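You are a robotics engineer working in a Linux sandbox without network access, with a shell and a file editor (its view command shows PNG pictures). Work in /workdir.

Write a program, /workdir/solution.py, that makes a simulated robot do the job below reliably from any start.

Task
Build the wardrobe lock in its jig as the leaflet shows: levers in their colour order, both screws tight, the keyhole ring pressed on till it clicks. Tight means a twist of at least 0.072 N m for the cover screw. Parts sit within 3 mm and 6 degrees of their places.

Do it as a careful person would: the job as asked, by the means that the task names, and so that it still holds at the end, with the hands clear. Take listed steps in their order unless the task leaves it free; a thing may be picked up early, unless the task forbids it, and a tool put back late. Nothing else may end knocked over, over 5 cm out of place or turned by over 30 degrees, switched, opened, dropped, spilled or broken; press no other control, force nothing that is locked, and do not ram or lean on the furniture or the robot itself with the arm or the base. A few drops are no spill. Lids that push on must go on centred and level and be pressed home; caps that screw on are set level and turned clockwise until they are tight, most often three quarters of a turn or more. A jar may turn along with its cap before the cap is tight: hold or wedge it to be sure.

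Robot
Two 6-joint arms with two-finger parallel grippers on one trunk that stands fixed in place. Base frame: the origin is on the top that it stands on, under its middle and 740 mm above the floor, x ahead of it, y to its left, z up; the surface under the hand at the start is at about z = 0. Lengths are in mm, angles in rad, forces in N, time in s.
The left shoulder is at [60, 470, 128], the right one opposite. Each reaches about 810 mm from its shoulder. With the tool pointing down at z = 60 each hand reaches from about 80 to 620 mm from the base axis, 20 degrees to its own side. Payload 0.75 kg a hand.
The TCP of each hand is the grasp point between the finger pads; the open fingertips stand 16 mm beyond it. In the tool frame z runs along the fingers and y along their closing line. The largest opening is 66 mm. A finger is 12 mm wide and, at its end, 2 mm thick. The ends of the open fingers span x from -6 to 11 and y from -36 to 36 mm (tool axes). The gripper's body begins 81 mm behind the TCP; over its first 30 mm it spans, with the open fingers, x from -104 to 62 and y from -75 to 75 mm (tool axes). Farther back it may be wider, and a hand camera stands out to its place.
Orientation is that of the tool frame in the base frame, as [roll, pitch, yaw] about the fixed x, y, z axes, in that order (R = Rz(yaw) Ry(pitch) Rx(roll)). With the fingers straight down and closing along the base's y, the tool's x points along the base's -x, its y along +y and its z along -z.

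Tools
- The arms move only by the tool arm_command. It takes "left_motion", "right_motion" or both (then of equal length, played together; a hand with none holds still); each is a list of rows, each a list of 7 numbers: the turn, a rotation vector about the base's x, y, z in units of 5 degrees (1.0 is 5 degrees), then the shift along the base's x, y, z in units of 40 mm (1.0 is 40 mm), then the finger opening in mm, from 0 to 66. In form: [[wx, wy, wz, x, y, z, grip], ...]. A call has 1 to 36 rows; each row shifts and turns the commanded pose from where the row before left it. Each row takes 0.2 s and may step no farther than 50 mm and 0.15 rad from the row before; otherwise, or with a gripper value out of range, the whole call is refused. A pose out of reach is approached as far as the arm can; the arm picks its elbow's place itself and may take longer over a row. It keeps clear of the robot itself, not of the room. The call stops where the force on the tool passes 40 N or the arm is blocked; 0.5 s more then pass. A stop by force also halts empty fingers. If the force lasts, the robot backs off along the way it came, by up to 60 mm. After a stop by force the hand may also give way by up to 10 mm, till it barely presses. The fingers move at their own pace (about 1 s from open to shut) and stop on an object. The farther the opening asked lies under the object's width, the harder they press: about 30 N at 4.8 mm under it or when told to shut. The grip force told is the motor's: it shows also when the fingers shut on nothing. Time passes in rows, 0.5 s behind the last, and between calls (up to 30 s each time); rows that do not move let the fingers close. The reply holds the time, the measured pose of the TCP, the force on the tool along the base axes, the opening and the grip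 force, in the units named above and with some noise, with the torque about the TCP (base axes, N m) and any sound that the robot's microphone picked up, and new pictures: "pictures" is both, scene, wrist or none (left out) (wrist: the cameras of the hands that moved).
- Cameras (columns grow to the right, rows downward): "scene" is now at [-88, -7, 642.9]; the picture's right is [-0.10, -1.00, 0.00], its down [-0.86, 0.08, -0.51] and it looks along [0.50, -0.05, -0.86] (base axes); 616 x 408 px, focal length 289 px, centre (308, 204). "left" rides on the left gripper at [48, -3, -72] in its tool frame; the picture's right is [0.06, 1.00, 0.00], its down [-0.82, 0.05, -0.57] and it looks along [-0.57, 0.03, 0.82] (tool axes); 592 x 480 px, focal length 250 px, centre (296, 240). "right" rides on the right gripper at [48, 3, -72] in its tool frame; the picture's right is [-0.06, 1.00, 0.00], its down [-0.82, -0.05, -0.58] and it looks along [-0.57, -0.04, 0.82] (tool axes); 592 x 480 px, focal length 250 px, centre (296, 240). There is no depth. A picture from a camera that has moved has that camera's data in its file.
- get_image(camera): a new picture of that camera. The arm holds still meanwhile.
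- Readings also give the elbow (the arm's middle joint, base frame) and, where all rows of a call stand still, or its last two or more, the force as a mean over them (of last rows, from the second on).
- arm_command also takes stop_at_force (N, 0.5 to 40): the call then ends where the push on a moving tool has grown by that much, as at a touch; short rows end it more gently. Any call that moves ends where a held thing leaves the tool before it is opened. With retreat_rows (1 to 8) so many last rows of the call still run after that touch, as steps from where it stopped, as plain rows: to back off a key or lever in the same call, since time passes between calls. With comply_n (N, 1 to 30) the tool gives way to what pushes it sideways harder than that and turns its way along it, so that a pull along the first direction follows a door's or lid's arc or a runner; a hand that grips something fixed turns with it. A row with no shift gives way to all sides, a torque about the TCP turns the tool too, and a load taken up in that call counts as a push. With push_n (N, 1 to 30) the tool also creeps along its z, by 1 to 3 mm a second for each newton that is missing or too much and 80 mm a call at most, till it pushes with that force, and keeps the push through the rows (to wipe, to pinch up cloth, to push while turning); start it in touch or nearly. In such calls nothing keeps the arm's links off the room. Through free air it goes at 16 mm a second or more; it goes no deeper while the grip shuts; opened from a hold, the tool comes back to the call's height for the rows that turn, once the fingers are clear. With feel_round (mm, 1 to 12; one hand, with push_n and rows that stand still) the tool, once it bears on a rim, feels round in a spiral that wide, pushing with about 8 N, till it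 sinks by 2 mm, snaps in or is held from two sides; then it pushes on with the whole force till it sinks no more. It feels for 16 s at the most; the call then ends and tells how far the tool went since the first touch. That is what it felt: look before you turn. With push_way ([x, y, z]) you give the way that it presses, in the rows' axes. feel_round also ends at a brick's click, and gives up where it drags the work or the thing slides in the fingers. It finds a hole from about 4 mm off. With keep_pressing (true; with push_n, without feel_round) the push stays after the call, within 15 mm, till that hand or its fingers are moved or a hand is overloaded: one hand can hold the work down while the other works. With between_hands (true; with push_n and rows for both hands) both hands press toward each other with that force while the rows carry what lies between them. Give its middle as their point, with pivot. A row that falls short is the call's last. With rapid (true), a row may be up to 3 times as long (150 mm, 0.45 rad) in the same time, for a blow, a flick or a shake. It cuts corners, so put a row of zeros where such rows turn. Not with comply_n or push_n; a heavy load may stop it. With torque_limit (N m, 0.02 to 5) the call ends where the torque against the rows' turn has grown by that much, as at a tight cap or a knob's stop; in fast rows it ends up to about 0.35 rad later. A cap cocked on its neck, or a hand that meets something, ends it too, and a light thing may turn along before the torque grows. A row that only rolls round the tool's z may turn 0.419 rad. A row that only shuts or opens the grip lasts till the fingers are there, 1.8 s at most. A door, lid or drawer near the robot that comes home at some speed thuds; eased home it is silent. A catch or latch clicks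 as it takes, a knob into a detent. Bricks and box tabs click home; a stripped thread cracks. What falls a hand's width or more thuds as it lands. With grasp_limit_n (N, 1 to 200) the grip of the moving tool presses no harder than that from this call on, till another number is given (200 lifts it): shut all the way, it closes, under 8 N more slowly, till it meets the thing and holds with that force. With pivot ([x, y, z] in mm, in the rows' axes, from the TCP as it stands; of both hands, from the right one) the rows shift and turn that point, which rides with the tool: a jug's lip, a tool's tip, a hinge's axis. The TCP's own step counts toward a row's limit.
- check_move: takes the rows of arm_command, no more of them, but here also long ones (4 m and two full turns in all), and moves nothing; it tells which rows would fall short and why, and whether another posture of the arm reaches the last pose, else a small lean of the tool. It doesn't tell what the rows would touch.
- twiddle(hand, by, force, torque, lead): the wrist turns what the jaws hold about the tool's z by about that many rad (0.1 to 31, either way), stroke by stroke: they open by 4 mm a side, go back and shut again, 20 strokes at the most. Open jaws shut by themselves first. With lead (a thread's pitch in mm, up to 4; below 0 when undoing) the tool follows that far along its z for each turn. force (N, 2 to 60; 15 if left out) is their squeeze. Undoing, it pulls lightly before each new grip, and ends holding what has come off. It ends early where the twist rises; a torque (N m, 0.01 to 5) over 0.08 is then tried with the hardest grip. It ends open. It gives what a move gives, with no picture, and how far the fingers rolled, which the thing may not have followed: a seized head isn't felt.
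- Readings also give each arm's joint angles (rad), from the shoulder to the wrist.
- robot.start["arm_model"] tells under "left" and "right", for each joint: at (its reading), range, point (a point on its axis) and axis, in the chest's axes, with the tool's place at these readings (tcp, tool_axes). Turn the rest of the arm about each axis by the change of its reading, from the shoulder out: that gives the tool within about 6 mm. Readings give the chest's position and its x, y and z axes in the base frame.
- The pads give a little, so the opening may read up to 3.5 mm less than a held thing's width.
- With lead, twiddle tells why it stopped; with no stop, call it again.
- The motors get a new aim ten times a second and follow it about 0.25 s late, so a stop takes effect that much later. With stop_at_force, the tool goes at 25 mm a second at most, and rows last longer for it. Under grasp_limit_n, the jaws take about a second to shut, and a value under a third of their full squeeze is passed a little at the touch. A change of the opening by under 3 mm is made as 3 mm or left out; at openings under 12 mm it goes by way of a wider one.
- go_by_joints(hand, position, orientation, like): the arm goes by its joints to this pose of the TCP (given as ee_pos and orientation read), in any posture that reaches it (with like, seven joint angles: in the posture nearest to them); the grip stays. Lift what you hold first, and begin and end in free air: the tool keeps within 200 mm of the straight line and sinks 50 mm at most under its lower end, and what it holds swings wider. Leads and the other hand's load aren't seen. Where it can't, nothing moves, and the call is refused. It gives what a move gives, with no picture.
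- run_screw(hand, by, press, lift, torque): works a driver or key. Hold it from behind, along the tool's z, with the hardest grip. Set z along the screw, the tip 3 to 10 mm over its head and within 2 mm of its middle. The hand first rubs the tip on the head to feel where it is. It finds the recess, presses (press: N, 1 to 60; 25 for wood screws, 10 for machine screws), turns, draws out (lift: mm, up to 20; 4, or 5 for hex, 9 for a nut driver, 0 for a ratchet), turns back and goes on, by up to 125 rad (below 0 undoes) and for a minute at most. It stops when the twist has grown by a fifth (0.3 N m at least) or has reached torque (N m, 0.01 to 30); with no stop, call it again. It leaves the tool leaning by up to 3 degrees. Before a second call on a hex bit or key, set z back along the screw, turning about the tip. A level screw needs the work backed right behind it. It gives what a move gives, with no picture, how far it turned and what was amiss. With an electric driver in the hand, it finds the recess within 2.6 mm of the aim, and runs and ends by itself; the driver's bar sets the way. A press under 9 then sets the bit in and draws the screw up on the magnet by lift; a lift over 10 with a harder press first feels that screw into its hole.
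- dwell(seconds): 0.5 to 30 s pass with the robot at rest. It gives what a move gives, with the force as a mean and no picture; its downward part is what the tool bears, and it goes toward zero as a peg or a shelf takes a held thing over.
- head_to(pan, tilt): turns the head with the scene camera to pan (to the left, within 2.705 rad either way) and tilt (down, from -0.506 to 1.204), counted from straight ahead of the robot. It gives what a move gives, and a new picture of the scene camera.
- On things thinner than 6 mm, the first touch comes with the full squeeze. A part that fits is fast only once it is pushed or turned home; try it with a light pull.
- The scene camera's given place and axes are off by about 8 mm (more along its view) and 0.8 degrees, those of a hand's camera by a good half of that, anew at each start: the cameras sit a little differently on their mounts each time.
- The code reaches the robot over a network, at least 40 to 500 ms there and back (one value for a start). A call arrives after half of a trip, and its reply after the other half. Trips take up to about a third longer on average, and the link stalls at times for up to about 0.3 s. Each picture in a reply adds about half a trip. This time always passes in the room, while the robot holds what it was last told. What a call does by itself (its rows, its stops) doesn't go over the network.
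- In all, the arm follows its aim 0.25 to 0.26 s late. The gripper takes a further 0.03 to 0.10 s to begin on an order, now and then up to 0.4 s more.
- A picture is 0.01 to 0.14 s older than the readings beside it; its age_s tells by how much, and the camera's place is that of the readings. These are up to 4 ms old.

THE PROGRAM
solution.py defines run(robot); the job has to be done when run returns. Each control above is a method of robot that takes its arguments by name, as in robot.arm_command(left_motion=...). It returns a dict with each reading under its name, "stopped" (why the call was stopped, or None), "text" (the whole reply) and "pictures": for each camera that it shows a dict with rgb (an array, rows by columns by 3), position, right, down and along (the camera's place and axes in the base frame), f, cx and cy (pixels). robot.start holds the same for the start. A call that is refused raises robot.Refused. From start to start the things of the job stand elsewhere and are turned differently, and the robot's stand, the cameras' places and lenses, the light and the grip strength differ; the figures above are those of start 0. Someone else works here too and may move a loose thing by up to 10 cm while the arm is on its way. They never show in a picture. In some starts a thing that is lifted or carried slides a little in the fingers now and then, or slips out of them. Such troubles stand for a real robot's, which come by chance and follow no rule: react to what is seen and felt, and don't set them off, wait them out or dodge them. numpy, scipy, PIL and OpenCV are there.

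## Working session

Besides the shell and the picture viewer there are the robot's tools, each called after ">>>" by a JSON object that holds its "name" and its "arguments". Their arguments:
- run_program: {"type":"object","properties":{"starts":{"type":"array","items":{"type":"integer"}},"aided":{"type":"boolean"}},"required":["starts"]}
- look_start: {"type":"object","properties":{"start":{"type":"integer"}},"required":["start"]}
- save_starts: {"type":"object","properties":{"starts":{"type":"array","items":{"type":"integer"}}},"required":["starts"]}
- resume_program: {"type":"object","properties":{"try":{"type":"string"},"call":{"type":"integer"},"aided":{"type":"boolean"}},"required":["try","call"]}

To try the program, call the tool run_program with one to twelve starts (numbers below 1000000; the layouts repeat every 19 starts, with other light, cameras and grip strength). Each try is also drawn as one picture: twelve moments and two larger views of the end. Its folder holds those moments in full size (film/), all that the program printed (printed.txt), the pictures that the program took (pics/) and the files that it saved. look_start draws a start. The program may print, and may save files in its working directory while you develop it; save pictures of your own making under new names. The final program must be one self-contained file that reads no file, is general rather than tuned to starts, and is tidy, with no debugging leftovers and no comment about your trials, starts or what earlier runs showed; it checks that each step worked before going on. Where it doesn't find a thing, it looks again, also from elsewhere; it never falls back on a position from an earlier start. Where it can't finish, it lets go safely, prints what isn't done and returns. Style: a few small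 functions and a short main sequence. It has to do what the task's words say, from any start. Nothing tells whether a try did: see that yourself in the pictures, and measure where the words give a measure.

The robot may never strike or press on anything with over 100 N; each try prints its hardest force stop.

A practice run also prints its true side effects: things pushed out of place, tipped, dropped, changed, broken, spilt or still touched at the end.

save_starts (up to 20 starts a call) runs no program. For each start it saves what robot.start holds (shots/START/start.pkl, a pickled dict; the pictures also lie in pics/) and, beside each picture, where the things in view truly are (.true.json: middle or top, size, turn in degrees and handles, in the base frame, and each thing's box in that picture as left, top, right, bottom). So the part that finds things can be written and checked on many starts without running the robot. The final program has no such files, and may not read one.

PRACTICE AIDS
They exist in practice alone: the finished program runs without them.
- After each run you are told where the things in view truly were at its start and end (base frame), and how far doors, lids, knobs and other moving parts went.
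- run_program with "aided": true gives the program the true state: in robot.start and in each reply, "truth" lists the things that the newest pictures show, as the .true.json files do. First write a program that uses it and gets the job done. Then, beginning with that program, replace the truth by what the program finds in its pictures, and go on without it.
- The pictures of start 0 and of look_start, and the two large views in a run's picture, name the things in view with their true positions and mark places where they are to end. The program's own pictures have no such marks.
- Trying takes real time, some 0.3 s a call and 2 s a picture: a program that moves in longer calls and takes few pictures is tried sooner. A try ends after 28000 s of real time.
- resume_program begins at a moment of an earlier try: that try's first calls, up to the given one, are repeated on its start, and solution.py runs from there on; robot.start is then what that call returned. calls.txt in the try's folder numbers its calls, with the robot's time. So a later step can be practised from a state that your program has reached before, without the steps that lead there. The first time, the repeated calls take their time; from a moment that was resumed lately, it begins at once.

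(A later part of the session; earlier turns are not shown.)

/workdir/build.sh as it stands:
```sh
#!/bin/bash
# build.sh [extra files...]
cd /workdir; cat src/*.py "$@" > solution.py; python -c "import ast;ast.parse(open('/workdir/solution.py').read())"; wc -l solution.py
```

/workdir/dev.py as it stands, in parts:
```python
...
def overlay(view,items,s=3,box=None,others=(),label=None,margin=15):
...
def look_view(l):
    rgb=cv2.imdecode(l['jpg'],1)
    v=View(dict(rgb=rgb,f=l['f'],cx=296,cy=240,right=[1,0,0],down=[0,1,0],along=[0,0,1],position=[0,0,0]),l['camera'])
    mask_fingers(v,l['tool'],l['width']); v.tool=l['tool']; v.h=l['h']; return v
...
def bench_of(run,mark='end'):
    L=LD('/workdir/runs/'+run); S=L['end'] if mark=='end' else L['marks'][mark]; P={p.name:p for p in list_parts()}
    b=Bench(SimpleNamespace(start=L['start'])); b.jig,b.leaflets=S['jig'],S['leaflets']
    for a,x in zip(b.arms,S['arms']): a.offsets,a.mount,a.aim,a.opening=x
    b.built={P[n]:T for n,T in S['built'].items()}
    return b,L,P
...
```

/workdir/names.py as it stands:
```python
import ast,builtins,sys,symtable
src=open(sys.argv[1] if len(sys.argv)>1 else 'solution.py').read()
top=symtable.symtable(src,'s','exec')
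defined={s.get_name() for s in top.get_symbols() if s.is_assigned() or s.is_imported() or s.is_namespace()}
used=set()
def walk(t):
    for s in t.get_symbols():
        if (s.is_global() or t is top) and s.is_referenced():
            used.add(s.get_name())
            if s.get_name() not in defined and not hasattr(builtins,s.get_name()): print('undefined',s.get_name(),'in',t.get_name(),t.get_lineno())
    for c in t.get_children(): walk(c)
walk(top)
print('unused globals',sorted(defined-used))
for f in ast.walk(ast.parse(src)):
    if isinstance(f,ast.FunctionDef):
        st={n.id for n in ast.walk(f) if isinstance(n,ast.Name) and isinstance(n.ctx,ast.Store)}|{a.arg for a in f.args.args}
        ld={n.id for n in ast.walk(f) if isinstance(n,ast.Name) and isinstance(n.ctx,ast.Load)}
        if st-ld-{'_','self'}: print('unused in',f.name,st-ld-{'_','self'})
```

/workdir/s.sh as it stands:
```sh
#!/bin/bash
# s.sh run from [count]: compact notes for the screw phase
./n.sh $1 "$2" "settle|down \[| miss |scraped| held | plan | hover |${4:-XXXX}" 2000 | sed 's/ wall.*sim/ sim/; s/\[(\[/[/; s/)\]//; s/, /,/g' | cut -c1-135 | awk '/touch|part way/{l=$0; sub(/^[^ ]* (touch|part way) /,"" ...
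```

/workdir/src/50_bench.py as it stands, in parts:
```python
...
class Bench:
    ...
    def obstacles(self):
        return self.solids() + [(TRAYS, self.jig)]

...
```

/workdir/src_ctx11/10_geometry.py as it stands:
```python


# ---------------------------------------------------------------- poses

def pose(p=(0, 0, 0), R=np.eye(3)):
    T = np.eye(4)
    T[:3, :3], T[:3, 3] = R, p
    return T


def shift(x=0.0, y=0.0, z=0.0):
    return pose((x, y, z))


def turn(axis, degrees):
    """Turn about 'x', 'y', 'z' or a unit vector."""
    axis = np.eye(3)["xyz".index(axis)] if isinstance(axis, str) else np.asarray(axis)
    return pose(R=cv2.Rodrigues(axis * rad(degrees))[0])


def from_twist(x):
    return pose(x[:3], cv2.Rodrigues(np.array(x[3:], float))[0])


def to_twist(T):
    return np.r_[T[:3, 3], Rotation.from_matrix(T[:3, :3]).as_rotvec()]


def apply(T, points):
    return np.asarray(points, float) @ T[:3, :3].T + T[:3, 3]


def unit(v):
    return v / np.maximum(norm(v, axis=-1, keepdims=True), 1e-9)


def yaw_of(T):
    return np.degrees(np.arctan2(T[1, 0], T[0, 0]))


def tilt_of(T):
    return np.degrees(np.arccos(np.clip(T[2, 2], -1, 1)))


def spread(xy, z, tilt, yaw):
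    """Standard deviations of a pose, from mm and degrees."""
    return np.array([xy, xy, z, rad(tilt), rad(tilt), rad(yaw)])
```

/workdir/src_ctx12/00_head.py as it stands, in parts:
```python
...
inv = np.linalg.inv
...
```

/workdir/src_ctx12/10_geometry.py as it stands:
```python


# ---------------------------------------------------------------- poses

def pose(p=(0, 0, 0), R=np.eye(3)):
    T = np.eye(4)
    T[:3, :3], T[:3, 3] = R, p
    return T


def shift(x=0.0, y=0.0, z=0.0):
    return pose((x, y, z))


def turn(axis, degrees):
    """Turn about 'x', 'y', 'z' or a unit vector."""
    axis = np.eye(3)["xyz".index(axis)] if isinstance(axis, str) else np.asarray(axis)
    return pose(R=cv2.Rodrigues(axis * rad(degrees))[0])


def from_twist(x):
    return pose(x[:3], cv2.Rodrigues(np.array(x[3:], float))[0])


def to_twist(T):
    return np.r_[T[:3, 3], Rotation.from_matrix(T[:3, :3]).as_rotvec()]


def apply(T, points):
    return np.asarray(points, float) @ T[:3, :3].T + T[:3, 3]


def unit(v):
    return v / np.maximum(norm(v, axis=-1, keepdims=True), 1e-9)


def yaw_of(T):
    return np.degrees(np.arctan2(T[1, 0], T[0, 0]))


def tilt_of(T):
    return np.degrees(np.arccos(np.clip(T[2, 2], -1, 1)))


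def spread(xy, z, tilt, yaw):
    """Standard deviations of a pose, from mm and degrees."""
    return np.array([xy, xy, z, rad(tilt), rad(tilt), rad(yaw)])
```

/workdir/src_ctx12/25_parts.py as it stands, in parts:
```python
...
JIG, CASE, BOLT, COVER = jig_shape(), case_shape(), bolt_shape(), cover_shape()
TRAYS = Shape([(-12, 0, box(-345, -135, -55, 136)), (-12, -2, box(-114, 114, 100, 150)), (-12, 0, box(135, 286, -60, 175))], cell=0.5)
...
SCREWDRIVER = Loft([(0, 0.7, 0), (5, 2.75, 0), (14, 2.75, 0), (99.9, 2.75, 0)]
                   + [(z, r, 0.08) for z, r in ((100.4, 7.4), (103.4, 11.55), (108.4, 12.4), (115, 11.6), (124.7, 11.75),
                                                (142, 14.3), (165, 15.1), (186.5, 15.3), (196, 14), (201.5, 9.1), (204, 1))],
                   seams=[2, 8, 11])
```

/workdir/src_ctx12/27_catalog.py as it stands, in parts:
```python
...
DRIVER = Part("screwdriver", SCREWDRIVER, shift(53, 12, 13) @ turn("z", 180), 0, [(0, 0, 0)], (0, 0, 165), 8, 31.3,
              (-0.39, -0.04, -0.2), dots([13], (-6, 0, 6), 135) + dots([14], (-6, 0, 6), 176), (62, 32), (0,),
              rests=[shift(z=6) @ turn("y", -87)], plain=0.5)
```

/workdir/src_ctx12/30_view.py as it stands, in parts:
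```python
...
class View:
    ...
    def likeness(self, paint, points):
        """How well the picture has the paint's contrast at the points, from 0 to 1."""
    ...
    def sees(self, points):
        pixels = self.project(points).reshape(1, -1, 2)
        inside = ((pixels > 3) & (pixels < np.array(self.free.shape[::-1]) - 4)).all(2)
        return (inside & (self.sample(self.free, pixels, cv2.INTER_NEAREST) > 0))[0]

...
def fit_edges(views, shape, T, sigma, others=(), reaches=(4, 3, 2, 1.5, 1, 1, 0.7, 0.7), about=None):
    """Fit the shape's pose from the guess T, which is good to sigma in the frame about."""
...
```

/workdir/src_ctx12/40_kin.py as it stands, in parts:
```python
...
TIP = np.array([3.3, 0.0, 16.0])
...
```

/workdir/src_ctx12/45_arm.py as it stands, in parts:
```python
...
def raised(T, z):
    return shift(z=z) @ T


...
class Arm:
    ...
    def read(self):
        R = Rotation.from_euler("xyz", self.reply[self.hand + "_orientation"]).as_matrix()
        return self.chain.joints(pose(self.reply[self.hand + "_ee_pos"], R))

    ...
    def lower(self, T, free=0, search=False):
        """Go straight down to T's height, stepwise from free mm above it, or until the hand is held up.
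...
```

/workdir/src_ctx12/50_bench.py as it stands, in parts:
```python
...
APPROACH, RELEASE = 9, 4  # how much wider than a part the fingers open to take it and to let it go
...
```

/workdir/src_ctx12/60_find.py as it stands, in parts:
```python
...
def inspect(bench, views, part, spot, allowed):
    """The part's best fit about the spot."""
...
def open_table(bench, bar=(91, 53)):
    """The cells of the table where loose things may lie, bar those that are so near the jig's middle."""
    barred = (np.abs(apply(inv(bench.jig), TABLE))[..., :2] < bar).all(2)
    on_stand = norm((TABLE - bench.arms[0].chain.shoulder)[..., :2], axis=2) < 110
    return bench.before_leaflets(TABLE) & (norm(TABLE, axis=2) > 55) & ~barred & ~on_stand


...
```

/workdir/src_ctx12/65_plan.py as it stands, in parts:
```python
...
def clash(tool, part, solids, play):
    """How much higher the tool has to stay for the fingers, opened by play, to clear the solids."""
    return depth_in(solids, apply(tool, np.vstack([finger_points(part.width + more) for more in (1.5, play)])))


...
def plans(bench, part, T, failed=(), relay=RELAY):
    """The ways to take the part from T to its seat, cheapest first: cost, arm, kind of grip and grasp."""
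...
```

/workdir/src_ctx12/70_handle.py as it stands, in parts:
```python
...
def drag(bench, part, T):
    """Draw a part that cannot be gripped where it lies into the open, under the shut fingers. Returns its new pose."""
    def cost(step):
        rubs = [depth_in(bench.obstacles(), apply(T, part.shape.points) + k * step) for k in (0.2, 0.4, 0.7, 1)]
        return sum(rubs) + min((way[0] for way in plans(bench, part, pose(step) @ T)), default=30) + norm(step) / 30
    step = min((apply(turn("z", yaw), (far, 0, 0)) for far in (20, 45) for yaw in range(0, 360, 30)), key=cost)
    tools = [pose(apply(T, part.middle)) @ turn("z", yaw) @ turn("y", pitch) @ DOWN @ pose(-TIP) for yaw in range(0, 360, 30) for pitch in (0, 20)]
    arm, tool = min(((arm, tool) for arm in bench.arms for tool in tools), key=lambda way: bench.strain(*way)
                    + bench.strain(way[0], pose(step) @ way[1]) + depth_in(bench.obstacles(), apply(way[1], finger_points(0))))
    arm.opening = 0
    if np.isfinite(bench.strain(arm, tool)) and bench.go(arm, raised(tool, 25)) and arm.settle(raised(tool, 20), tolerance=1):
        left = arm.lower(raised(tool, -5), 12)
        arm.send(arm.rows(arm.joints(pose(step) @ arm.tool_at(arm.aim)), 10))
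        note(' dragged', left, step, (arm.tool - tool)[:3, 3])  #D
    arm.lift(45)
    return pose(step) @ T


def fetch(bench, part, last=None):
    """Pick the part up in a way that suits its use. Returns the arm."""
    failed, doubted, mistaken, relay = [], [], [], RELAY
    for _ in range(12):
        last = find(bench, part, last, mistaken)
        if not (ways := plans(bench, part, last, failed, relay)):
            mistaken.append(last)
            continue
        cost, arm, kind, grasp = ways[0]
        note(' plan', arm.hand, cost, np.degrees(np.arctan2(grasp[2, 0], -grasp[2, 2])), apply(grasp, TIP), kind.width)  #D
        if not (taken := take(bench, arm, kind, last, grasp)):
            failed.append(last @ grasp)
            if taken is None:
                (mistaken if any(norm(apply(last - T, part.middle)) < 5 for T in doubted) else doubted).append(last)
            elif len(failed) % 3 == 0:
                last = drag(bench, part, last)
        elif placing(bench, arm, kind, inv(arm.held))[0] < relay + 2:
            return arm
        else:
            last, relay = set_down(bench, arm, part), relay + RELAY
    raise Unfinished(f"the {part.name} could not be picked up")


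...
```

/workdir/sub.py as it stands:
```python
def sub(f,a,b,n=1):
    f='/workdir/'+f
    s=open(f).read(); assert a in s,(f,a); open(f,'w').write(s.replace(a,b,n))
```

```bash
cd /workdir && cat > t.py <<'E'
from dev import *
import re
ims=[]
for run in sorted(glob.glob('runs/0[456]*')):
    try: N=open(run+'/notes.txt').read()
    except: continue
    for m in re.finditer(r'\d+/(\d+) (inspect|refit) screwdriver (False )?([\d.]+)',N):
        if not 0.35<float(m[4])<0.545: continue
        b,L,P=bench_of(run[5:]); i=int(m[1]); views=[look_view(L['looks'][k]) for k in (i-1,i)]
        t=[t for t in L['looks'][i]['truth'] if 'driver' in t['name']][0]
        spot=np.array(t['centre'])-apply(turn('z',t['yaw']),(50,0,0))
        f=inspect(b,views,DRIVER,spot,open_table(b))
        paint=[v.likeness(DRIVER.paint,apply(f.T,DRIVER.patch)[None]).mean() for v in views]
        print(run,i,m[4],'belief %.2f score %.2f'%(f.belief,f.score),np.array(paint),[v.sees(apply(f.T,DRIVER.patch)).mean() for v in views],[round(fit_edges([v],SCREWDRIVER,f.T,spread(2,2,2,2)).score,2) for v in views])
        ims+=[cv2.resize(overlay(v,[(SCREWDRIVER,f.T)],1,(0,0,592,330)),(450,250)) for v in views]
ims+=[ims[0]*0]*(-len(ims)%4)
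cv2.imwrite('v/a.png',np.vstack([np.hstack(ims[i:i+4]) for i in range(0,len(ims),4)])[...,::-1])
E
python t.py
```

```text
runs/040_start4 82 0.46 belief 0.21 score 0.31 [0.16 0.  ] [np.float64(1.0), np.float64(0.0)] [np.float64(0.32), np.float64(0.02)]
runs/040_start4 95 0.49 belief 0.00 score 0.00 [0. 0.] [np.float64(0.0), np.float64(0.0)] [0.0, 0.0]
runs/040_start4 95 0.43 belief 0.00 score 0.00 [0. 0.] [np.float64(0.0), np.float64(0.0)] [0.0, 0.0]
runs/040_start4 111 0.43 belief 0.21 score 0.35 [0.08 0.  ] [np.float64(0.5), np.float64(0.0)] [np.float64(0.34), 0.0]
runs/040_start4 113 0.42 belief 0.12 score 0.27 [0.04 0.  ] [np.float64(0.5), np.float64(0.0)] [np.float64(0.28), np.float64(0.25)]
runs/040_start4 115 0.42 belief 0.00 score 0.00 [0. 0.] [np.float64(0.0), np.float64(0.0)] [0.0, 0.0]
runs/042_start4 111 0.46 belief 0.42 score 0.42 [0.49 0.  ] [np.float64(1.0), np.float64(0.0)] [np.float64(0.41), 0.0]
runs/042_start4 113 0.44 belief 0.00 score 0.00 [0. 0.] [np.float64(0.0), np.float64(0.0)] [0.0, 0.0]
runs/042_start8 118 0.42 belief 0.00 score 0.00 [0. 0.] [np.float64(0.0), np.float64(0.0)] [0.0, 0.0]
runs/042_start8 120 0.38 belief 0.00 score 0.00 [0. 0.] [np.float64(0.0), np.float64(0.0)] [0.0, 0.0]
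runs/060_start1 136 0.42 belief 0.63 score 0.63 [0.81 0.88] [np.float64(1.0), np.float64(1.0)] [np.float64(0.63), np.float64(0.65)]
runs/063_start11 160 0.43 belief 0.63 score 0.63 [0.52 0.58] [np.float64(1.0), np.float64(1.0)] [np.float64(0.68), np.float64(0.63)]
runs/063_start14 175 0.40 belief 0.61 score 0.61 [0.8  0.84] [np.float64(1.0), np.float64(1.0)] [np.float64(0.64), np.float64(0.62)]
runs/066_start11 16 0.50 belief 0.50 score 0.50 [0.47 0.46] [np.float64(1.0), np.float64(1.0)] [np.float64(0.5), np.float64(0.52)]
runs/068_start11 22 0.50 belief 0.49 score 0.49 [0.57 0.49] [np.float64(1.0), np.float64(1.0)] [np.float64(0.48), np.float64(0.5)]
runs/068_start11 36 0.51 belief 0.51 score 0.51 [0.57 0.45] [np.float64(1.0), np.float64(1.0)] [np.float64(0.5), np.float64(0.51)]
```

View /workdir/v/a.png

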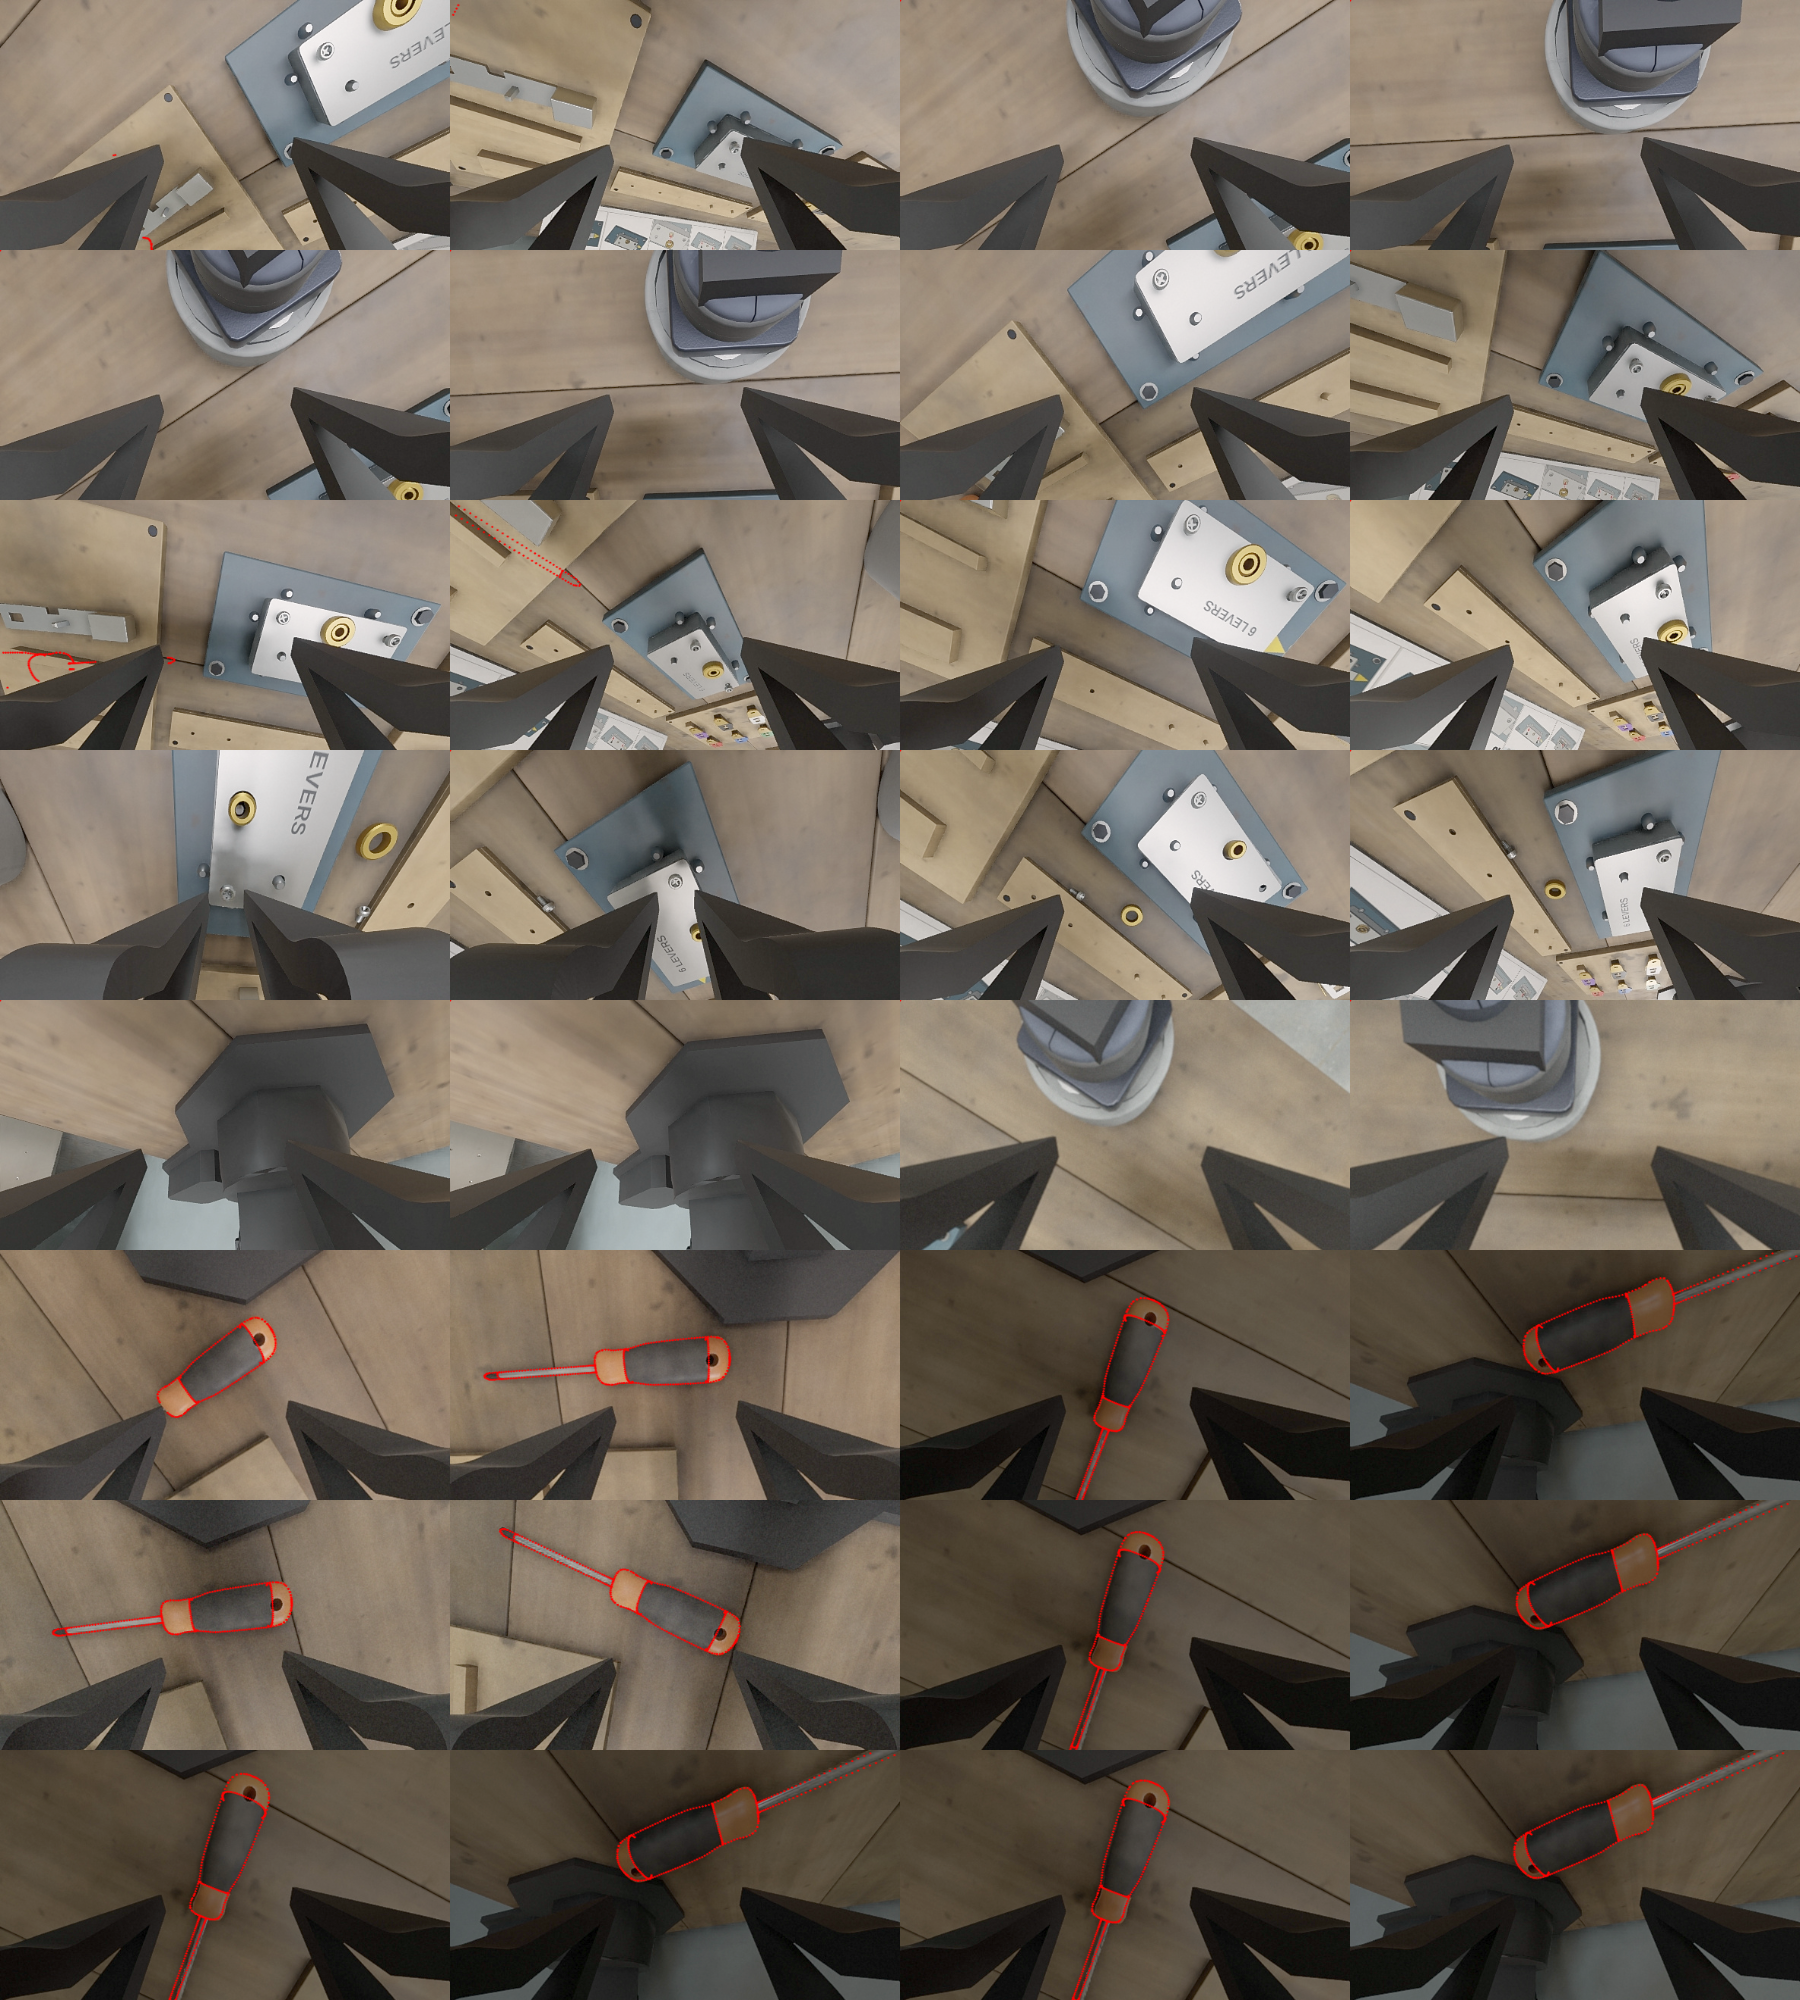

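```bash
cd /workdir && python - <<'E'
from sub import sub
sub('src/27_catalog.py','turn("y", -87)], plain=0.5)','turn("y", -87)], plain=0.43)')
E
cat src/65_plan.py; ./s.sh 063_start14 "done cover secured" 75 "restated| tip | driver " | head -70
```

```text
# ---------------------------------------------------------------- choosing a grasp

def grasp_pose(part, yaw, pitch):
    """The tool's pose in the part's frame, turned about the part's axis and pitched about the closing line."""
    at = pose(part.grip) @ turn("x", -90 * np.sign(part.grip[1]))
    return at @ turn("z", yaw) @ turn("y", pitch) @ DOWN @ pose((0, 0, part.depth) - TIP)


def grasps(part, T):
    """The ways to grip the part as it lies, each with a cost."""
    if part is DRIVER:
        return [(grasp_pose(part, roll, pitch), (roll / 18) ** 2 + ((pitch - 79) / 18) ** 2)
                for roll in (0, -12, 12, -24, 24) for pitch in range(71, 120, 8)]
    if tilt_of(T) > (150 if part.round else 120) and not part.grip[1]:  # to be turned over: aslant, from beyond its end
        ways = [pose(aside) @ grasp_pose(part, yaw, pitch) for aside in [(0, 0, 0), *part.holds]
                for yaw in range(0, 360, 15 if part.round else 180) for pitch in range(132, 229, 6)]
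        return [(T, 20 * (T[2, 2] - 0.67 if part.round or T[0, 2] * (apply(T, TIP) - part.shape.points.mean(0))[0] < -5 else 0.4)) for T in ways]
    if not part.round:
        return [(pose(aside) @ grasp_pose(part, yaw, pitch), (pitch / 25) ** 2 + 1.5 * (yaw > 0) * (part.width == 19))
                for aside in [(0, 0, 0), *part.holds] for yaw in (0, 180) for pitch in (0, -8, 8, -16, 16, -24, 24, -32, 32)]
    if tilt_of(T) < 30:
        return [(grasp_pose(part, yaw, pitch), (pitch / 25) ** 2) for yaw in range(0, 360, 15) for pitch in (0, -10, 10, -20, 20, -30, 30)]
    up = np.degrees(np.arctan2(T[2, 1], T[2, 0]))
    return [(grasp_pose(part, up + roll + 180 * (side < 0), side * pitch), (roll / 20) ** 2 + min(4, ((pitch - 42) / 15) ** 2) + 0.8 * (side < 0))
            for roll in (0, -12, 12, -24, 24) for side in (1, -1) for pitch in range(30, 91, 5)]


def depth_in(solids, points):
    """How far the deepest of the points lies under the top of the table or of the solids."""
    return max(0, -points[:, 2].min(), *(shape.depth(apply(inv(T), points)) for shape, T in solids))


def clash(tool, part, solids, play):
    """How much higher the tool has to stay for the fingers, opened by play, to clear the solids."""
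    return depth_in(solids, apply(tool, np.vstack([finger_points(part.width + more) for more in (1.5, play)])))


def seats(bench, part):
    return [bench.jig @ part.seat @ turn("z", yaw) for yaw in (range(0, 360, 15) if part.round else [0])]


def placing(bench, arm, part, grasp):
    """The cheapest way to seat the part that is held so: cost and the tool's pose."""
    if part is DRIVER:
        return 0 if arm is bench.arms[0] else np.inf, None
    best = np.inf, None
    for seat in seats(bench, part) if norm(apply(grasp, TIP) - part.grip) < part.depth + 7 and not part.grip[1] else ():
        tool = seat @ grasp
        cost = bench.strain(arm, tool, 32 + part.entry)
        if cost < best[0]:
            cost += 0.3 * clash(tool, part, bench.solids(), RELEASE)
            best = min(best, (cost, tool), key=lambda pair: pair[0])
    return best


def plans(bench, part, T, failed=(), relay=RELAY):
    """The ways to take the part from T to its seat, cheapest first: cost, arm, kind of grip and grasp."""
    found, known = [], {}
    for arm, kind in product(bench.arms, kinds(part, T)):
        for grasp, cost in grasps(kind, T):
            if not np.isfinite(cost := cost + bench.strain(arm, T @ grasp, 55)):
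                continue
            key = arm, kind, round(grasp[2, 0], 2) if kind.round else grasp.tobytes()
            if key not in known:
                known[key] = min(relay, placing(bench, arm, kind, grasp)[0])
            cost += known[key] + sum(2 * np.exp(-norm(to_twist(inv(other) @ T @ grasp) / spread(30, 30, 15, 15)) ** 2) for other in failed)
            for aside in (0, -2.7, 2.7):  # off centre, if a finger needs the room
                short = clash(T @ grasp @ shift(y=aside), kind, bench.obstacles(), APPROACH)
                found.append((cost + 0.5 * abs(aside) + 0.4 * short + (short / 4) ** 2, arm, kind, grasp @ shift(y=aside)))
                if short < 3:
                    break
    return sorted(found, key=lambda plan: plan[0])


def handiest(bench, part, T):
    """The arm that is best placed to take the part."""
    ways = plans(bench, part, T)
    return ways[0][1] if ways else min(bench.arms, key=lambda arm: norm(arm.chain.shoulder - T[:3, 3]))
263/63 ==== done cover secured sim 592
268/65 inspect first screw False 0.69 tilt 74.97 [-1.1 -1.2 0.1] 
279/66 blocked [0.9 2.4 -4.1]
284/68 refit first screw 0.60 tilt 77.68 [-2. -1.2 2.9] [114,127,4],-109,75),([263,-32,4],69,75
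292/69 blocked [-4.4 0.1 -4.7]
297/71 refit first screw 0.70 tilt 76.56 [-1.9 -0.9 0.] [114,127,4],-109,75),([263,-32,4],69,75
304/72 blocked [-1. 0.7 -6.3]
319/72 !! arm_command stopped in row 4 (right hand): FORCE 40 N 
319/72 dragged 0.84 [22.5 39. 0.] [6.1 1.7 -3.7]
324/74 refit first screw 0.21 tilt 76.91 [36.7 26.9 1.6] [114,127,4],-109,75),([260,-28,4],-16,75
329/75 again 63 8912
329/75 change 0.59 [254. -26. 14.5]
334/77 inspect first screw True 0.60 tilt 72.69 [-1.4 -1.1 1.2] [260,-28,4],-16,75
342/78 blocked [4.6 0.5 -5.8]
348/80 refit first screw 0.56 tilt 73.89 [-1. -1.4 1.8] [114,127,4],-109,75),([260,-28,4],-16,75
354/81 blocked [-3.7 0.7 -7.6]
359/83 refit first screw 0.64 tilt 76.07 [-1.3 -0.7 -0.] [114,127,4],-109,75),([260,-28,4],-16,75
365/84 blocked [-1.8 -2.9 -8.4]
376/84 dragged 8.94 [17.3 10. 0.] [11.8 6.7 -3.8]
381/86 refit first screw 0.58 tilt 176.51 [-2.5 -4.8 4.] [260,-23,4],-170,75
389/87 blocked [-5.8 -0.1 -8.1]
394/89 refit first screw 0.66 tilt 66.96 [-2.1 -1.4 -0.3] [260,-23,4],-170,75
401/90 blocked [-3.4 -1.1 -7.5]
406/92 refit first screw 0.62 tilt 74.45 [-1.8 -1. 0.4] [260,-23,4],-170,75
414/93 blocked [-1.4 -0.8 -5.]
430/93 dragged 0.72 [17.3 10. 0.] [11.7 6.6 -4.4]
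435/95 refit first screw 0.61 tilt 75.72 [-2. -1. 0.5] [261,-17,4],155,75
444/96 blocked [1.4 0.3 -4.]
449/98 refit first screw 0.61 tilt 81.59 [-1.6 -1.1 2.5] [114,127,4],-109,75),([261,-17,4],155,75
462/99 grip 0.84 12.80 [-1.9 1.4 -0.6]
463/99 relay 1.28 [105.5 -74.5 1.4] 75.00
476/101 refit first screw 0.62 tilt 78.55 [-1.3 -0.3 1.1] [114,127,4],-109,75),([103,-81,4],99,75
483/102 grip -0.30 7.70 [-2.6 0.7 0.3]
T497: -2.40 5.82; [-1.6 -2.5] 0.00; [-2.2 2.9] 0.03; [-0.5 -2.7] -0.09; [-1.7 3.1] 0.12; T532: -1 5.81; [0.6 -3.] 0.10; [0.2 0.1] 4.92; 
545/105 seated 1 0.67 [-1. 1.6 2.1] [186,-22,37],-133,0
547/106 seated 2 0.56 [0.2 1.1 -2.8] [186,-22,37],-133,0
549/107 seated 3 0.55 [0.1 -0.5 -1.1] [114,127,4],-109,75),([186,-22,37],-133,0
549/107 ==== done first screw sim 1232
558/108 square 0.75 57.30 [-1. 0.2 -0.7 0.3 0.2 0.1]
563/109 seated 0.86 off 0.66 askew 0.32 False [204,19,34],-89,0
563/109 ==== done cover secured sim 1263
568/111 inspect second screw False 0.28 tilt 75.20 [59.8 -45.1 -22.8] 
573/113 inspect second screw False 0.60 tilt 75.01 [0.9 0.8 0.4] 
582/114 grip 0.94 7.70 [-1.6 -0. -0.3]
T597: -2.40 3.74; [-2.7 -2.5] -0.00; [-2.3 2.1] -0.01; [-0.4 -3.7] 2.50; [-0.6 1.] 2.77; [0.7 -0.4] 4.10; 
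638/117 seated 1 0.59 [0.5 2.2 2.9] [185,62,37],-137,0),([185,-21,37],-139,0
641/118 seated 2 0.50 [0.8 -0.6 -0.9] [185,62,37],-137,0),([185,-21,37],-139,0
641/118 ==== done second screw sim 1392
w7.70 w7.70 w7.70 
660/119 !! arm_command stopped in row 1 (right hand): FORCE 40 N 
w7.70 w7.70 w7.70 w7.70 w0.00 
687/119 !! arm_command None ['right hand out of reach,: row 6 (row 6: joint 6 at its end (1 is at the shoulder); short by 1.0 mm and 0.
690/120 seated 1 0.62 [0.1 -1.8 -1.] [185,61,37],-137,0),([184,-21,32],165,0
692/121 seated 2 0.64 [0. -1.7 -0.8] [185,61,37],-137,0),([184,-21,32],165,0
692/121 ==== done first screw secured sim 1513
w8.00 w8.00 w8.00 w7.70 w7.70 w7.70 w7.70 w0.00 
737/122 !! arm_command None ['left hand out of reach,: row 12 (row 12: joint 6 at its end (1 is at the shoulder); short by 1.0 mm and 0
740/123 seated 1 0.61 [1.8 -1. -0.1] [185,61,32],160,0),([186,-21,32],166,0
743/124 seated 2 0.53 [0. -0.9 -1.3] [185,61,32],160,0),([186,-21,32],166,0
743/124 ==== done second screw secured sim 1633
748/126 inspect screwdriver False 0.62 tilt 87.62 [-4.8 -0.4 -3.7] 
755/127 grip 2.30 32.60 [0. -0.1 -3.]
760/127 swung [4.5 -1.8 12.4 -0.6 1.8 0.6] 31.70
r0.02 r0.02 r0.05 r0.05 r0.03 r0.03 r0.02 
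790/131 stroke 2 [185,61,32],161,0),([186,-21,32],166,0
r0.06 r0.01 r0.03 
811/134 stroke 2 [185,61,32],161,0),([186,-21,32],166,0
r0.04 r0.06 r0.06 r-0.01 r-0.02 r0.02 r0.16 r0.19 
838/137 stroke 2 [185,61,32],160,0),([186,-21,32],148,0
r0.03 r-0.03 r0.03 
```

```bash
cd /workdir && grep -n "TRAYS" -B1 -A4 src/25_parts.py; grep -n "^JIG" -A4 src/25_parts.py; cat src/35_fingers.py | head -32; cat > t.py <<'E'
from dev import *
b,L,P=bench_of('063_start14'); ims=[]
for i in (64,65,66,69,72,78):
    v=look_view(L['looks'][i]); ims.append(cv2.resize(overlay(v,[(JIG,b.jig),(TRAYS,b.jig)],1,(0,0,592,400)),(592,400)))
cv2.imwrite('v/a.png',np.vstack([np.hstack(ims[i:i+3]) for i in range(0,len(ims),3)])[...,::-1])
print(b.jig)
E
python t.py; python mv.py 063_start14 272 304 | cut -c1-100; ./n.sh 063_start14 "done cover secured" "settle" 14
```

```text
58-JIG, CASE, BOLT, COVER = jig_shape(), case_shape(), bolt_shape(), cover_shape()
59:TRAYS = Shape([(-12, 0, box(-345, -135, -55, 136)), (-12, -2, box(-114, 114, 100, 150)), (-12, 0, box(135, 286, -60, 175))], cell=0.5)
60-BARREL = Shape(lathes=[(0, 0, 3.05, [(5.9, 0), (5.9, 26.7), (5.1, 28)])], lines=[loop(arc(0, 0, 5.9), 26.7)])
61-SLEEVE = Shape(lathes=[(0, 0, 2.6, [(5.35, 0), (5.35, 17)])])
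62-RING = Shape(lathes=[(0, 0, 6.1, [(10.9, 0), (10.9, 6.8), (9.9, 8)])], lines=[loop(arc(0, 0, 10.9), 6.8), loop(arc(0, 0, 6.1), 0)])
63-SCREW = Shape(lathes=[(0, 0, 0, [(1.4, 0), (2.05, 0.6), (2.05, 9.6), (4.15, 9.6), (4.15, 12.8), (3.1, 14)])],
58:JIG, CASE, BOLT, COVER = jig_shape(), case_shape(), bolt_shape(), cover_shape()
59-TRAYS = Shape([(-12, 0, box(-345, -135, -55, 136)), (-12, -2, box(-114, 114, 100, 150)), (-12, 0, box(135, 286, -60, 175))], cell=0.5)
60-BARREL = Shape(lathes=[(0, 0, 3.05, [(5.9, 0), (5.9, 26.7), (5.1, 28)])], lines=[loop(arc(0, 0, 5.9), 26.7)])
61-SLEEVE = Shape(lathes=[(0, 0, 2.6, [(5.35, 0), (5.35, 17)])])
62-RING = Shape(lathes=[(0, 0, 6.1, [(10.9, 0), (10.9, 6.8), (9.9, 8)])], lines=[loop(arc(0, 0, 10.9), 6.8), loop(arc(0, 0, 6.1), 0)])


# ---------------------------------------------------------------- the fingers

# Sections through a finger in the tool's frame: z, x from, x to, y from, y to (y from its pad).
FINGER = np.array([(16, -1.6, 8.2, 0, 1.69), (-30, -18.65, 17.35, 4.77, 21.8),
                   (-46, -25.5, 27, 6.4, 25), (-60, -31.5, 23.5, 8, 24)])


def finger_corners(width):
    """Corners of the sections, by finger and section."""
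    corners = np.array([[(x, y + width / 2, z) for x in (x0, x1) for y in (y0, y1)] for z, x0, x1, y0, y1 in FINGER])
    return np.array([corners, corners * (1, -1, 1)])


def finger_outline(width):
    """Points and tangents of the fingers' outline, as a shape gives them."""
    lines = []
    for tip, root in finger_corners(width)[:, :2]:
        lines += [[tip[0] + (tip[0] - root[0]) * k for k in (-0.04, -1.3)], [root[3], tip[3] + (root[3] - tip[3]) * 0.04]]
    ends = [sample_line(tip[[2, 0]] + (tip[[0, 2]] - tip[[2, 0]]) * 0.15, 0.9) for tip in finger_corners(width)[:, 0]]
    return (np.vstack(part) for part in zip(*[sample_line(line, 2) for line in lines], *ends))


def find_mount(picture, mount, width):
    """Correct the camera's pose in the tool's frame by the fingers' outline in its picture."""
    view = View(picture, mount)
    points, tangents = finger_outline(width)
    grey = np.log(cv2.GaussianBlur(view.rgb.astype("f4").mean(2), (0, 0), 1.5) + 0.3 * view.level)
    dx, dy = cv2.Sobel(grey, cv2.CV_32F, 1, 0), cv2.Sobel(grey, cv2.CV_32F, 0, 1)
    pixels = view.project(points)
    normals = unit(view.project(points + tangents) - pixels)[:, ::-1] * (1, -1)
[[ -0.01   1.     0.   201.94]
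 [ -1.    -0.01  -0.    19.38]
 [ -0.    -0.     1.    12.43]
 [  0.     0.     0.     1.  ]]
272 47.1 65.4 6.1 | lead 3.0 -1.4 1.7 | F -2.2 1.6 3.7 | w 23.4
273 50.8 65.5 8.8 | lead -0.7 -1.4 -1.1 | F 2.8 -4.5 5.5 | w 23.4
274 48.8 64.7 6.6 | lead 1.2 -0.7 1.2 | F -0.2 2.4 3.7 | w 23.4
275 49.4 63.6 7.7 | lead 0.7 0.4 0.0 | F -1.8 3.0 4.0 | w 23.4
276 51.2 63.1 -6.1 | lead -1.8 0.5 -2.2 | F 2.7 -4.4 5.1 | w 23.4
277 51.2 62.8 -6.9 | lead -1.8 0.8 -3.9 | F 1.2 -0.3 8.6 | w 23.4
278 51.3 62.7 -6.9 | lead -1.9 1.0 -6.4 | F 2.8 -2.5 13.7 | w 23.7
279 51.3 62.7 -6.9 | lead -1.9 1.0 -8.4 | F 4.4 -4.2 16.8 | w 23.7
280 51.9 62.8 25.6 | lead 2.9 3.3 27.8 | F -1.1 2.5 -8.6 | w 23.4
281 63.0 66.4 43.0 | lead -3.4 1.5 -1.1 | F 1.4 -5.5 7.3 | w 65.9
283 52.2 48.9 40.8 | lead 1.5 0.8 1.1 | F 1.9 -6.2 5.2 | w 65.9
285 -396.4 182.5 196.2 | lead -4.3 -5.2 6.3 | F 13.3 -2.9 4.9 | w 65.9
286 59.2 69.0 18.9 | lead 0.6 -1.3 0.6 | F 2.9 0.8 4.9 | w 18.2
288 61.7 65.4 12.5 | lead -0.4 -0.6 -0.9 | F 3.1 1.3 5.1 | w 18.2
289 59.0 60.3 -0.8 | lead -0.6 -1.3 -3.7 | F 2.7 -6.5 14.0 | w 18.2
290 58.1 60.6 -0.8 | lead -0.1 -2.4 -5.7 | F 1.4 -10.3 16.0 | w 18.2
291 58.1 60.7 -1.0 | lead -0.5 -3.2 -7.5 | F 3.9 -10.5 18.6 | w 18.6
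292 57.5 60.8 -0.5 | lead -0.3 -4.1 -10.0 | F 0.8 -13.9 19.1 | w 18.2
293 55.4 55.6 36.7 | lead -5.6 2.8 21.3 | F -0.7 -0.4 -7.3 | w 18.2
294 25.0 42.4 40.5 | lead 0.9 3.6 3.0 | F 0.8 4.7 5.3 | w 65.9
296 52.0 62.1 52.7 | lead -0.2 -0.7 -0.7 | F 0.5 2.8 5.3 | w 65.9
298 54.0 62.2 13.7 | lead -0.9 -0.2 1.8 | F -3.1 -5.1 3.3 | w 22.7
300 52.1 62.4 9.5 | lead 1.0 -0.5 -1.8 | F 2.2 4.4 5.0 | w 22.7
301 52.2 61.8 8.8 | lead 0.9 0.1 -1.1 | F 2.5 4.3 4.7 | w 22.7
302 52.5 61.9 -3.8 | lead -0.3 -0.2 -4.5 | F 3.9 7.1 12.2 | w 23.0
303 52.3 62.0 -3.9 | lead -0.1 -0.3 -7.0 | F 5.5 11.3 18.3 | w 23.7
304 52.2 62.1 -4.0 | lead 0.0 -0.3 -8.9 | F 5.4 10.4 18.4 | w 23.7
263/63 ==== done cover secured wall 442 cpu 40 sim 592
268/65 inspect first screw False 0.69 tilt 74.97 [-1.1 -1.2 0.1] 
268/65 plan left 8.90 -0.00 [3. -2.2 7.] 14
271/66 hover 0.53 69 [-0.9 -0.8 0.1]
279/66 down [18. 4.2 3.4 3.4 3.4]
279/66 blocked [0.9 2.4 -4.1]
284/68 refit first screw 0.60 tilt 77.68 [-2. -1.2 2.9] [([114, 127, 4], -109, 75), ([263, -32, 4], 69, 75)]
284/68 plan right 7.74 45.00 [-0.7 -1.6 9.7] 8.60
287/69 hover 0.70 68 [0.2 -3.1 0.]
292/69 down [19. 5.6 5.6 5.4 5.8]
292/69 blocked [-4.4 0.1 -4.7]
297/71 refit first screw 0.70 tilt 76.56 [-1.9 -0.9 0.] [([114, 127, 4], -109, 75), ([263, -32, 4], 69, 75)]
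297/71 plan right 9.19 55.43 [2.7 -2.2 7.] 14
299/72 hover 0.67 73 [0.1 0. 0.1]
```

View /workdir/v/a.png

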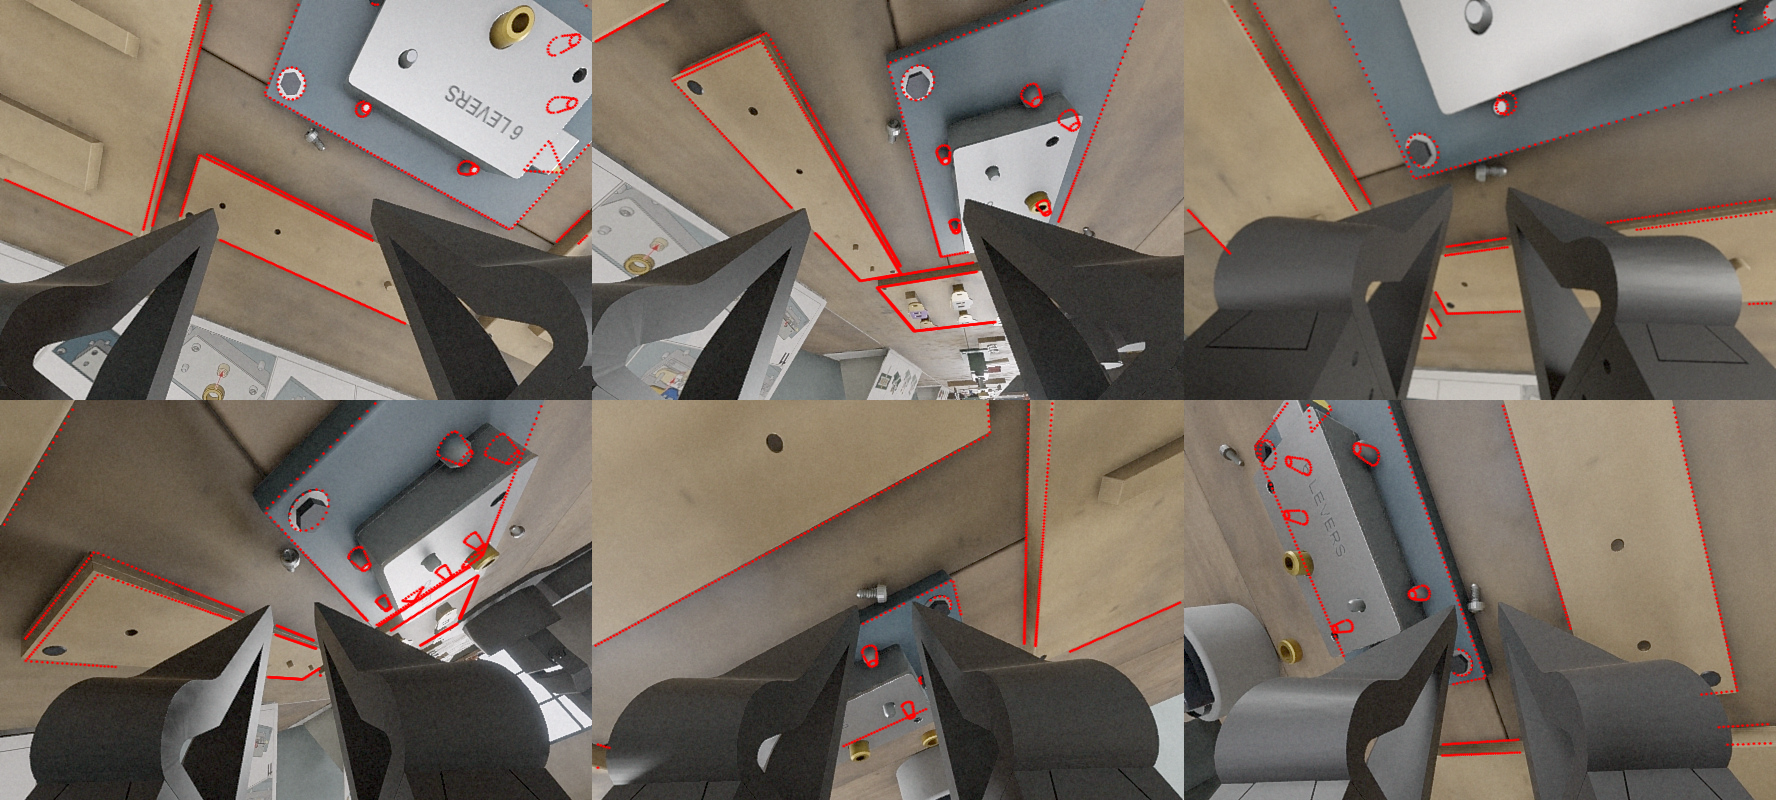

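```bash
cd /workdir && python - <<'E'
from sub import sub
sub('src/65_plan.py','short = clash(T @ grasp @ shift(y=aside), kind, bench.obstacles(), APPROACH)','short = np.mean([clash(T @ grasp @ shift(x, aside), kind, bench.obstacles(), APPROACH) for x in (-2, 2)])')
sub('src/70_handle.py','''    for _ in range(12):
        last = find''','''    for _ in range(20):
        last = find''')
sub('src/70_handle.py','left = arm.lower(raised(tool, -5), 12)','left = arm.lower(raised(tool, -3), 12)')
E
cat > t.py <<'E'
from dev import *
b,L,P=bench_of('063_start14'); part=P['first screw']
b.built={p:T for p,T in b.built.items() if 'screw' not in p.name}
views=[look_view(L['looks'][i]) for i in (64,65)]
f=inspect(b,views,part,np.array([263,-32,4.]),open_table(b)); t=time.time(); failed=[]
for k in range(6):
    c,a,kind,g=plans(b,part,f.T,failed)[0]; T=inv(b.jig)@f.T@g; failed.append(f.T@g)
    print('%.2f'%c,a.hand,kind.width,apply(T,TIP),T[:3,2],T[:3,1],'clash %.1f'%clash(f.T@g,kind,b.obstacles(),APPROACH))
print(time.time()-t)
E
python t.py; ls runs | sed 's/.*start//' | sort -n | uniq -c | awk '{printf "%s:%s ",$2,$1}'; grep -n "def shift" -A2 src/10_geometry.py
```

```text
10.24 right 8.6 [54.55 58.54 -9.04] [-0.59 -0.06 -0.81] [-0.46 -0.8   0.39] clash 8.4
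10.91 right 8.6 [54.71 58.41 -9.13] [-0.53 -0.11 -0.84] [ 0.46  0.8  -0.39] clash 8.2
12.23 right 8.6 [54.72 58.85 -9.15] [-0.52  0.06 -0.85] [-0.44 -0.88  0.2 ] clash 9.5
12.70 right 8.6 [54.89 58.75 -9.25] [-0.45  0.02 -0.89] [ 0.44  0.88 -0.2 ] clash 9.4
13.29 right 8.6 [54.55 58.54 -9.04] [-0.59 -0.06 -0.81] [-0.46 -0.8   0.39] clash 8.4
13.61 right 8.6 [55.04 58.16 -9.25] [-0.39 -0.21 -0.89] [ 0.46  0.8  -0.39] clash 7.5
2.8337128162384033
0:10 1:9 2:4 3:16 4:33 6:1 7:6 8:3 9:4 10:8 11:15 12:2 13:2 14:4 15:5 17:3 18:5 11:def shift(x=0.0, y=0.0, z=0.0):
12-    return pose((x, y, z))
13-
```

```bash
cd /workdir && sed -i 's|0.4 \* short + (short / 4) \*\* 2|0.4 * short + (short / 3.3) ** 2|' src/65_plan.py && python - <<'E'
from sub import sub
sub('t.py','; t=time.time()','; f.T=f.T@turn("z", np.degrees(np.arctan2(-f.T[2, 0], f.T[2, 1]))); t=time.time()')
E
python t.py
```

```text
10.94 left 14 [ 51.34  63.97 -11.01] [ 0.24 -0.1  -0.97] [-0.89  0.38 -0.26] clash 2.1
11.02 right 14 [ 53.74  62.94 -10.31] [ 0.24 -0.1  -0.97] [ 0.89 -0.38  0.26] clash 1.8
12.13 left 14 [ 53.44  62.32 -10.21] [ 0.12 -0.35 -0.93] [-0.89  0.38 -0.26] clash 2.6
12.16 right 8.6 [54.55 58.54 -9.04] [-0.59 -0.06 -0.81] [-0.46 -0.8   0.39] clash 8.4
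12.18 right 14 [ 53.44  62.32 -10.21] [ 0.12 -0.35 -0.93] [ 0.89 -0.38  0.26] clash 2.6
12.54 right 8.6 [53.47 56.26 -8.07] [-0.53 -0.11 -0.84] [ 0.46  0.8  -0.39] clash 7.1
4.238094091415405
```

```bash
cd /workdir && printf '\nLIMIT[0] = 13500\n' > lim.py && ./build.sh hooks.py lim.py && python names.py
```

```text
2093 solution.py
unused globals ['extra', 'os', 'restore']
unused in survey {'cost'}
unused in note {'s'}
```

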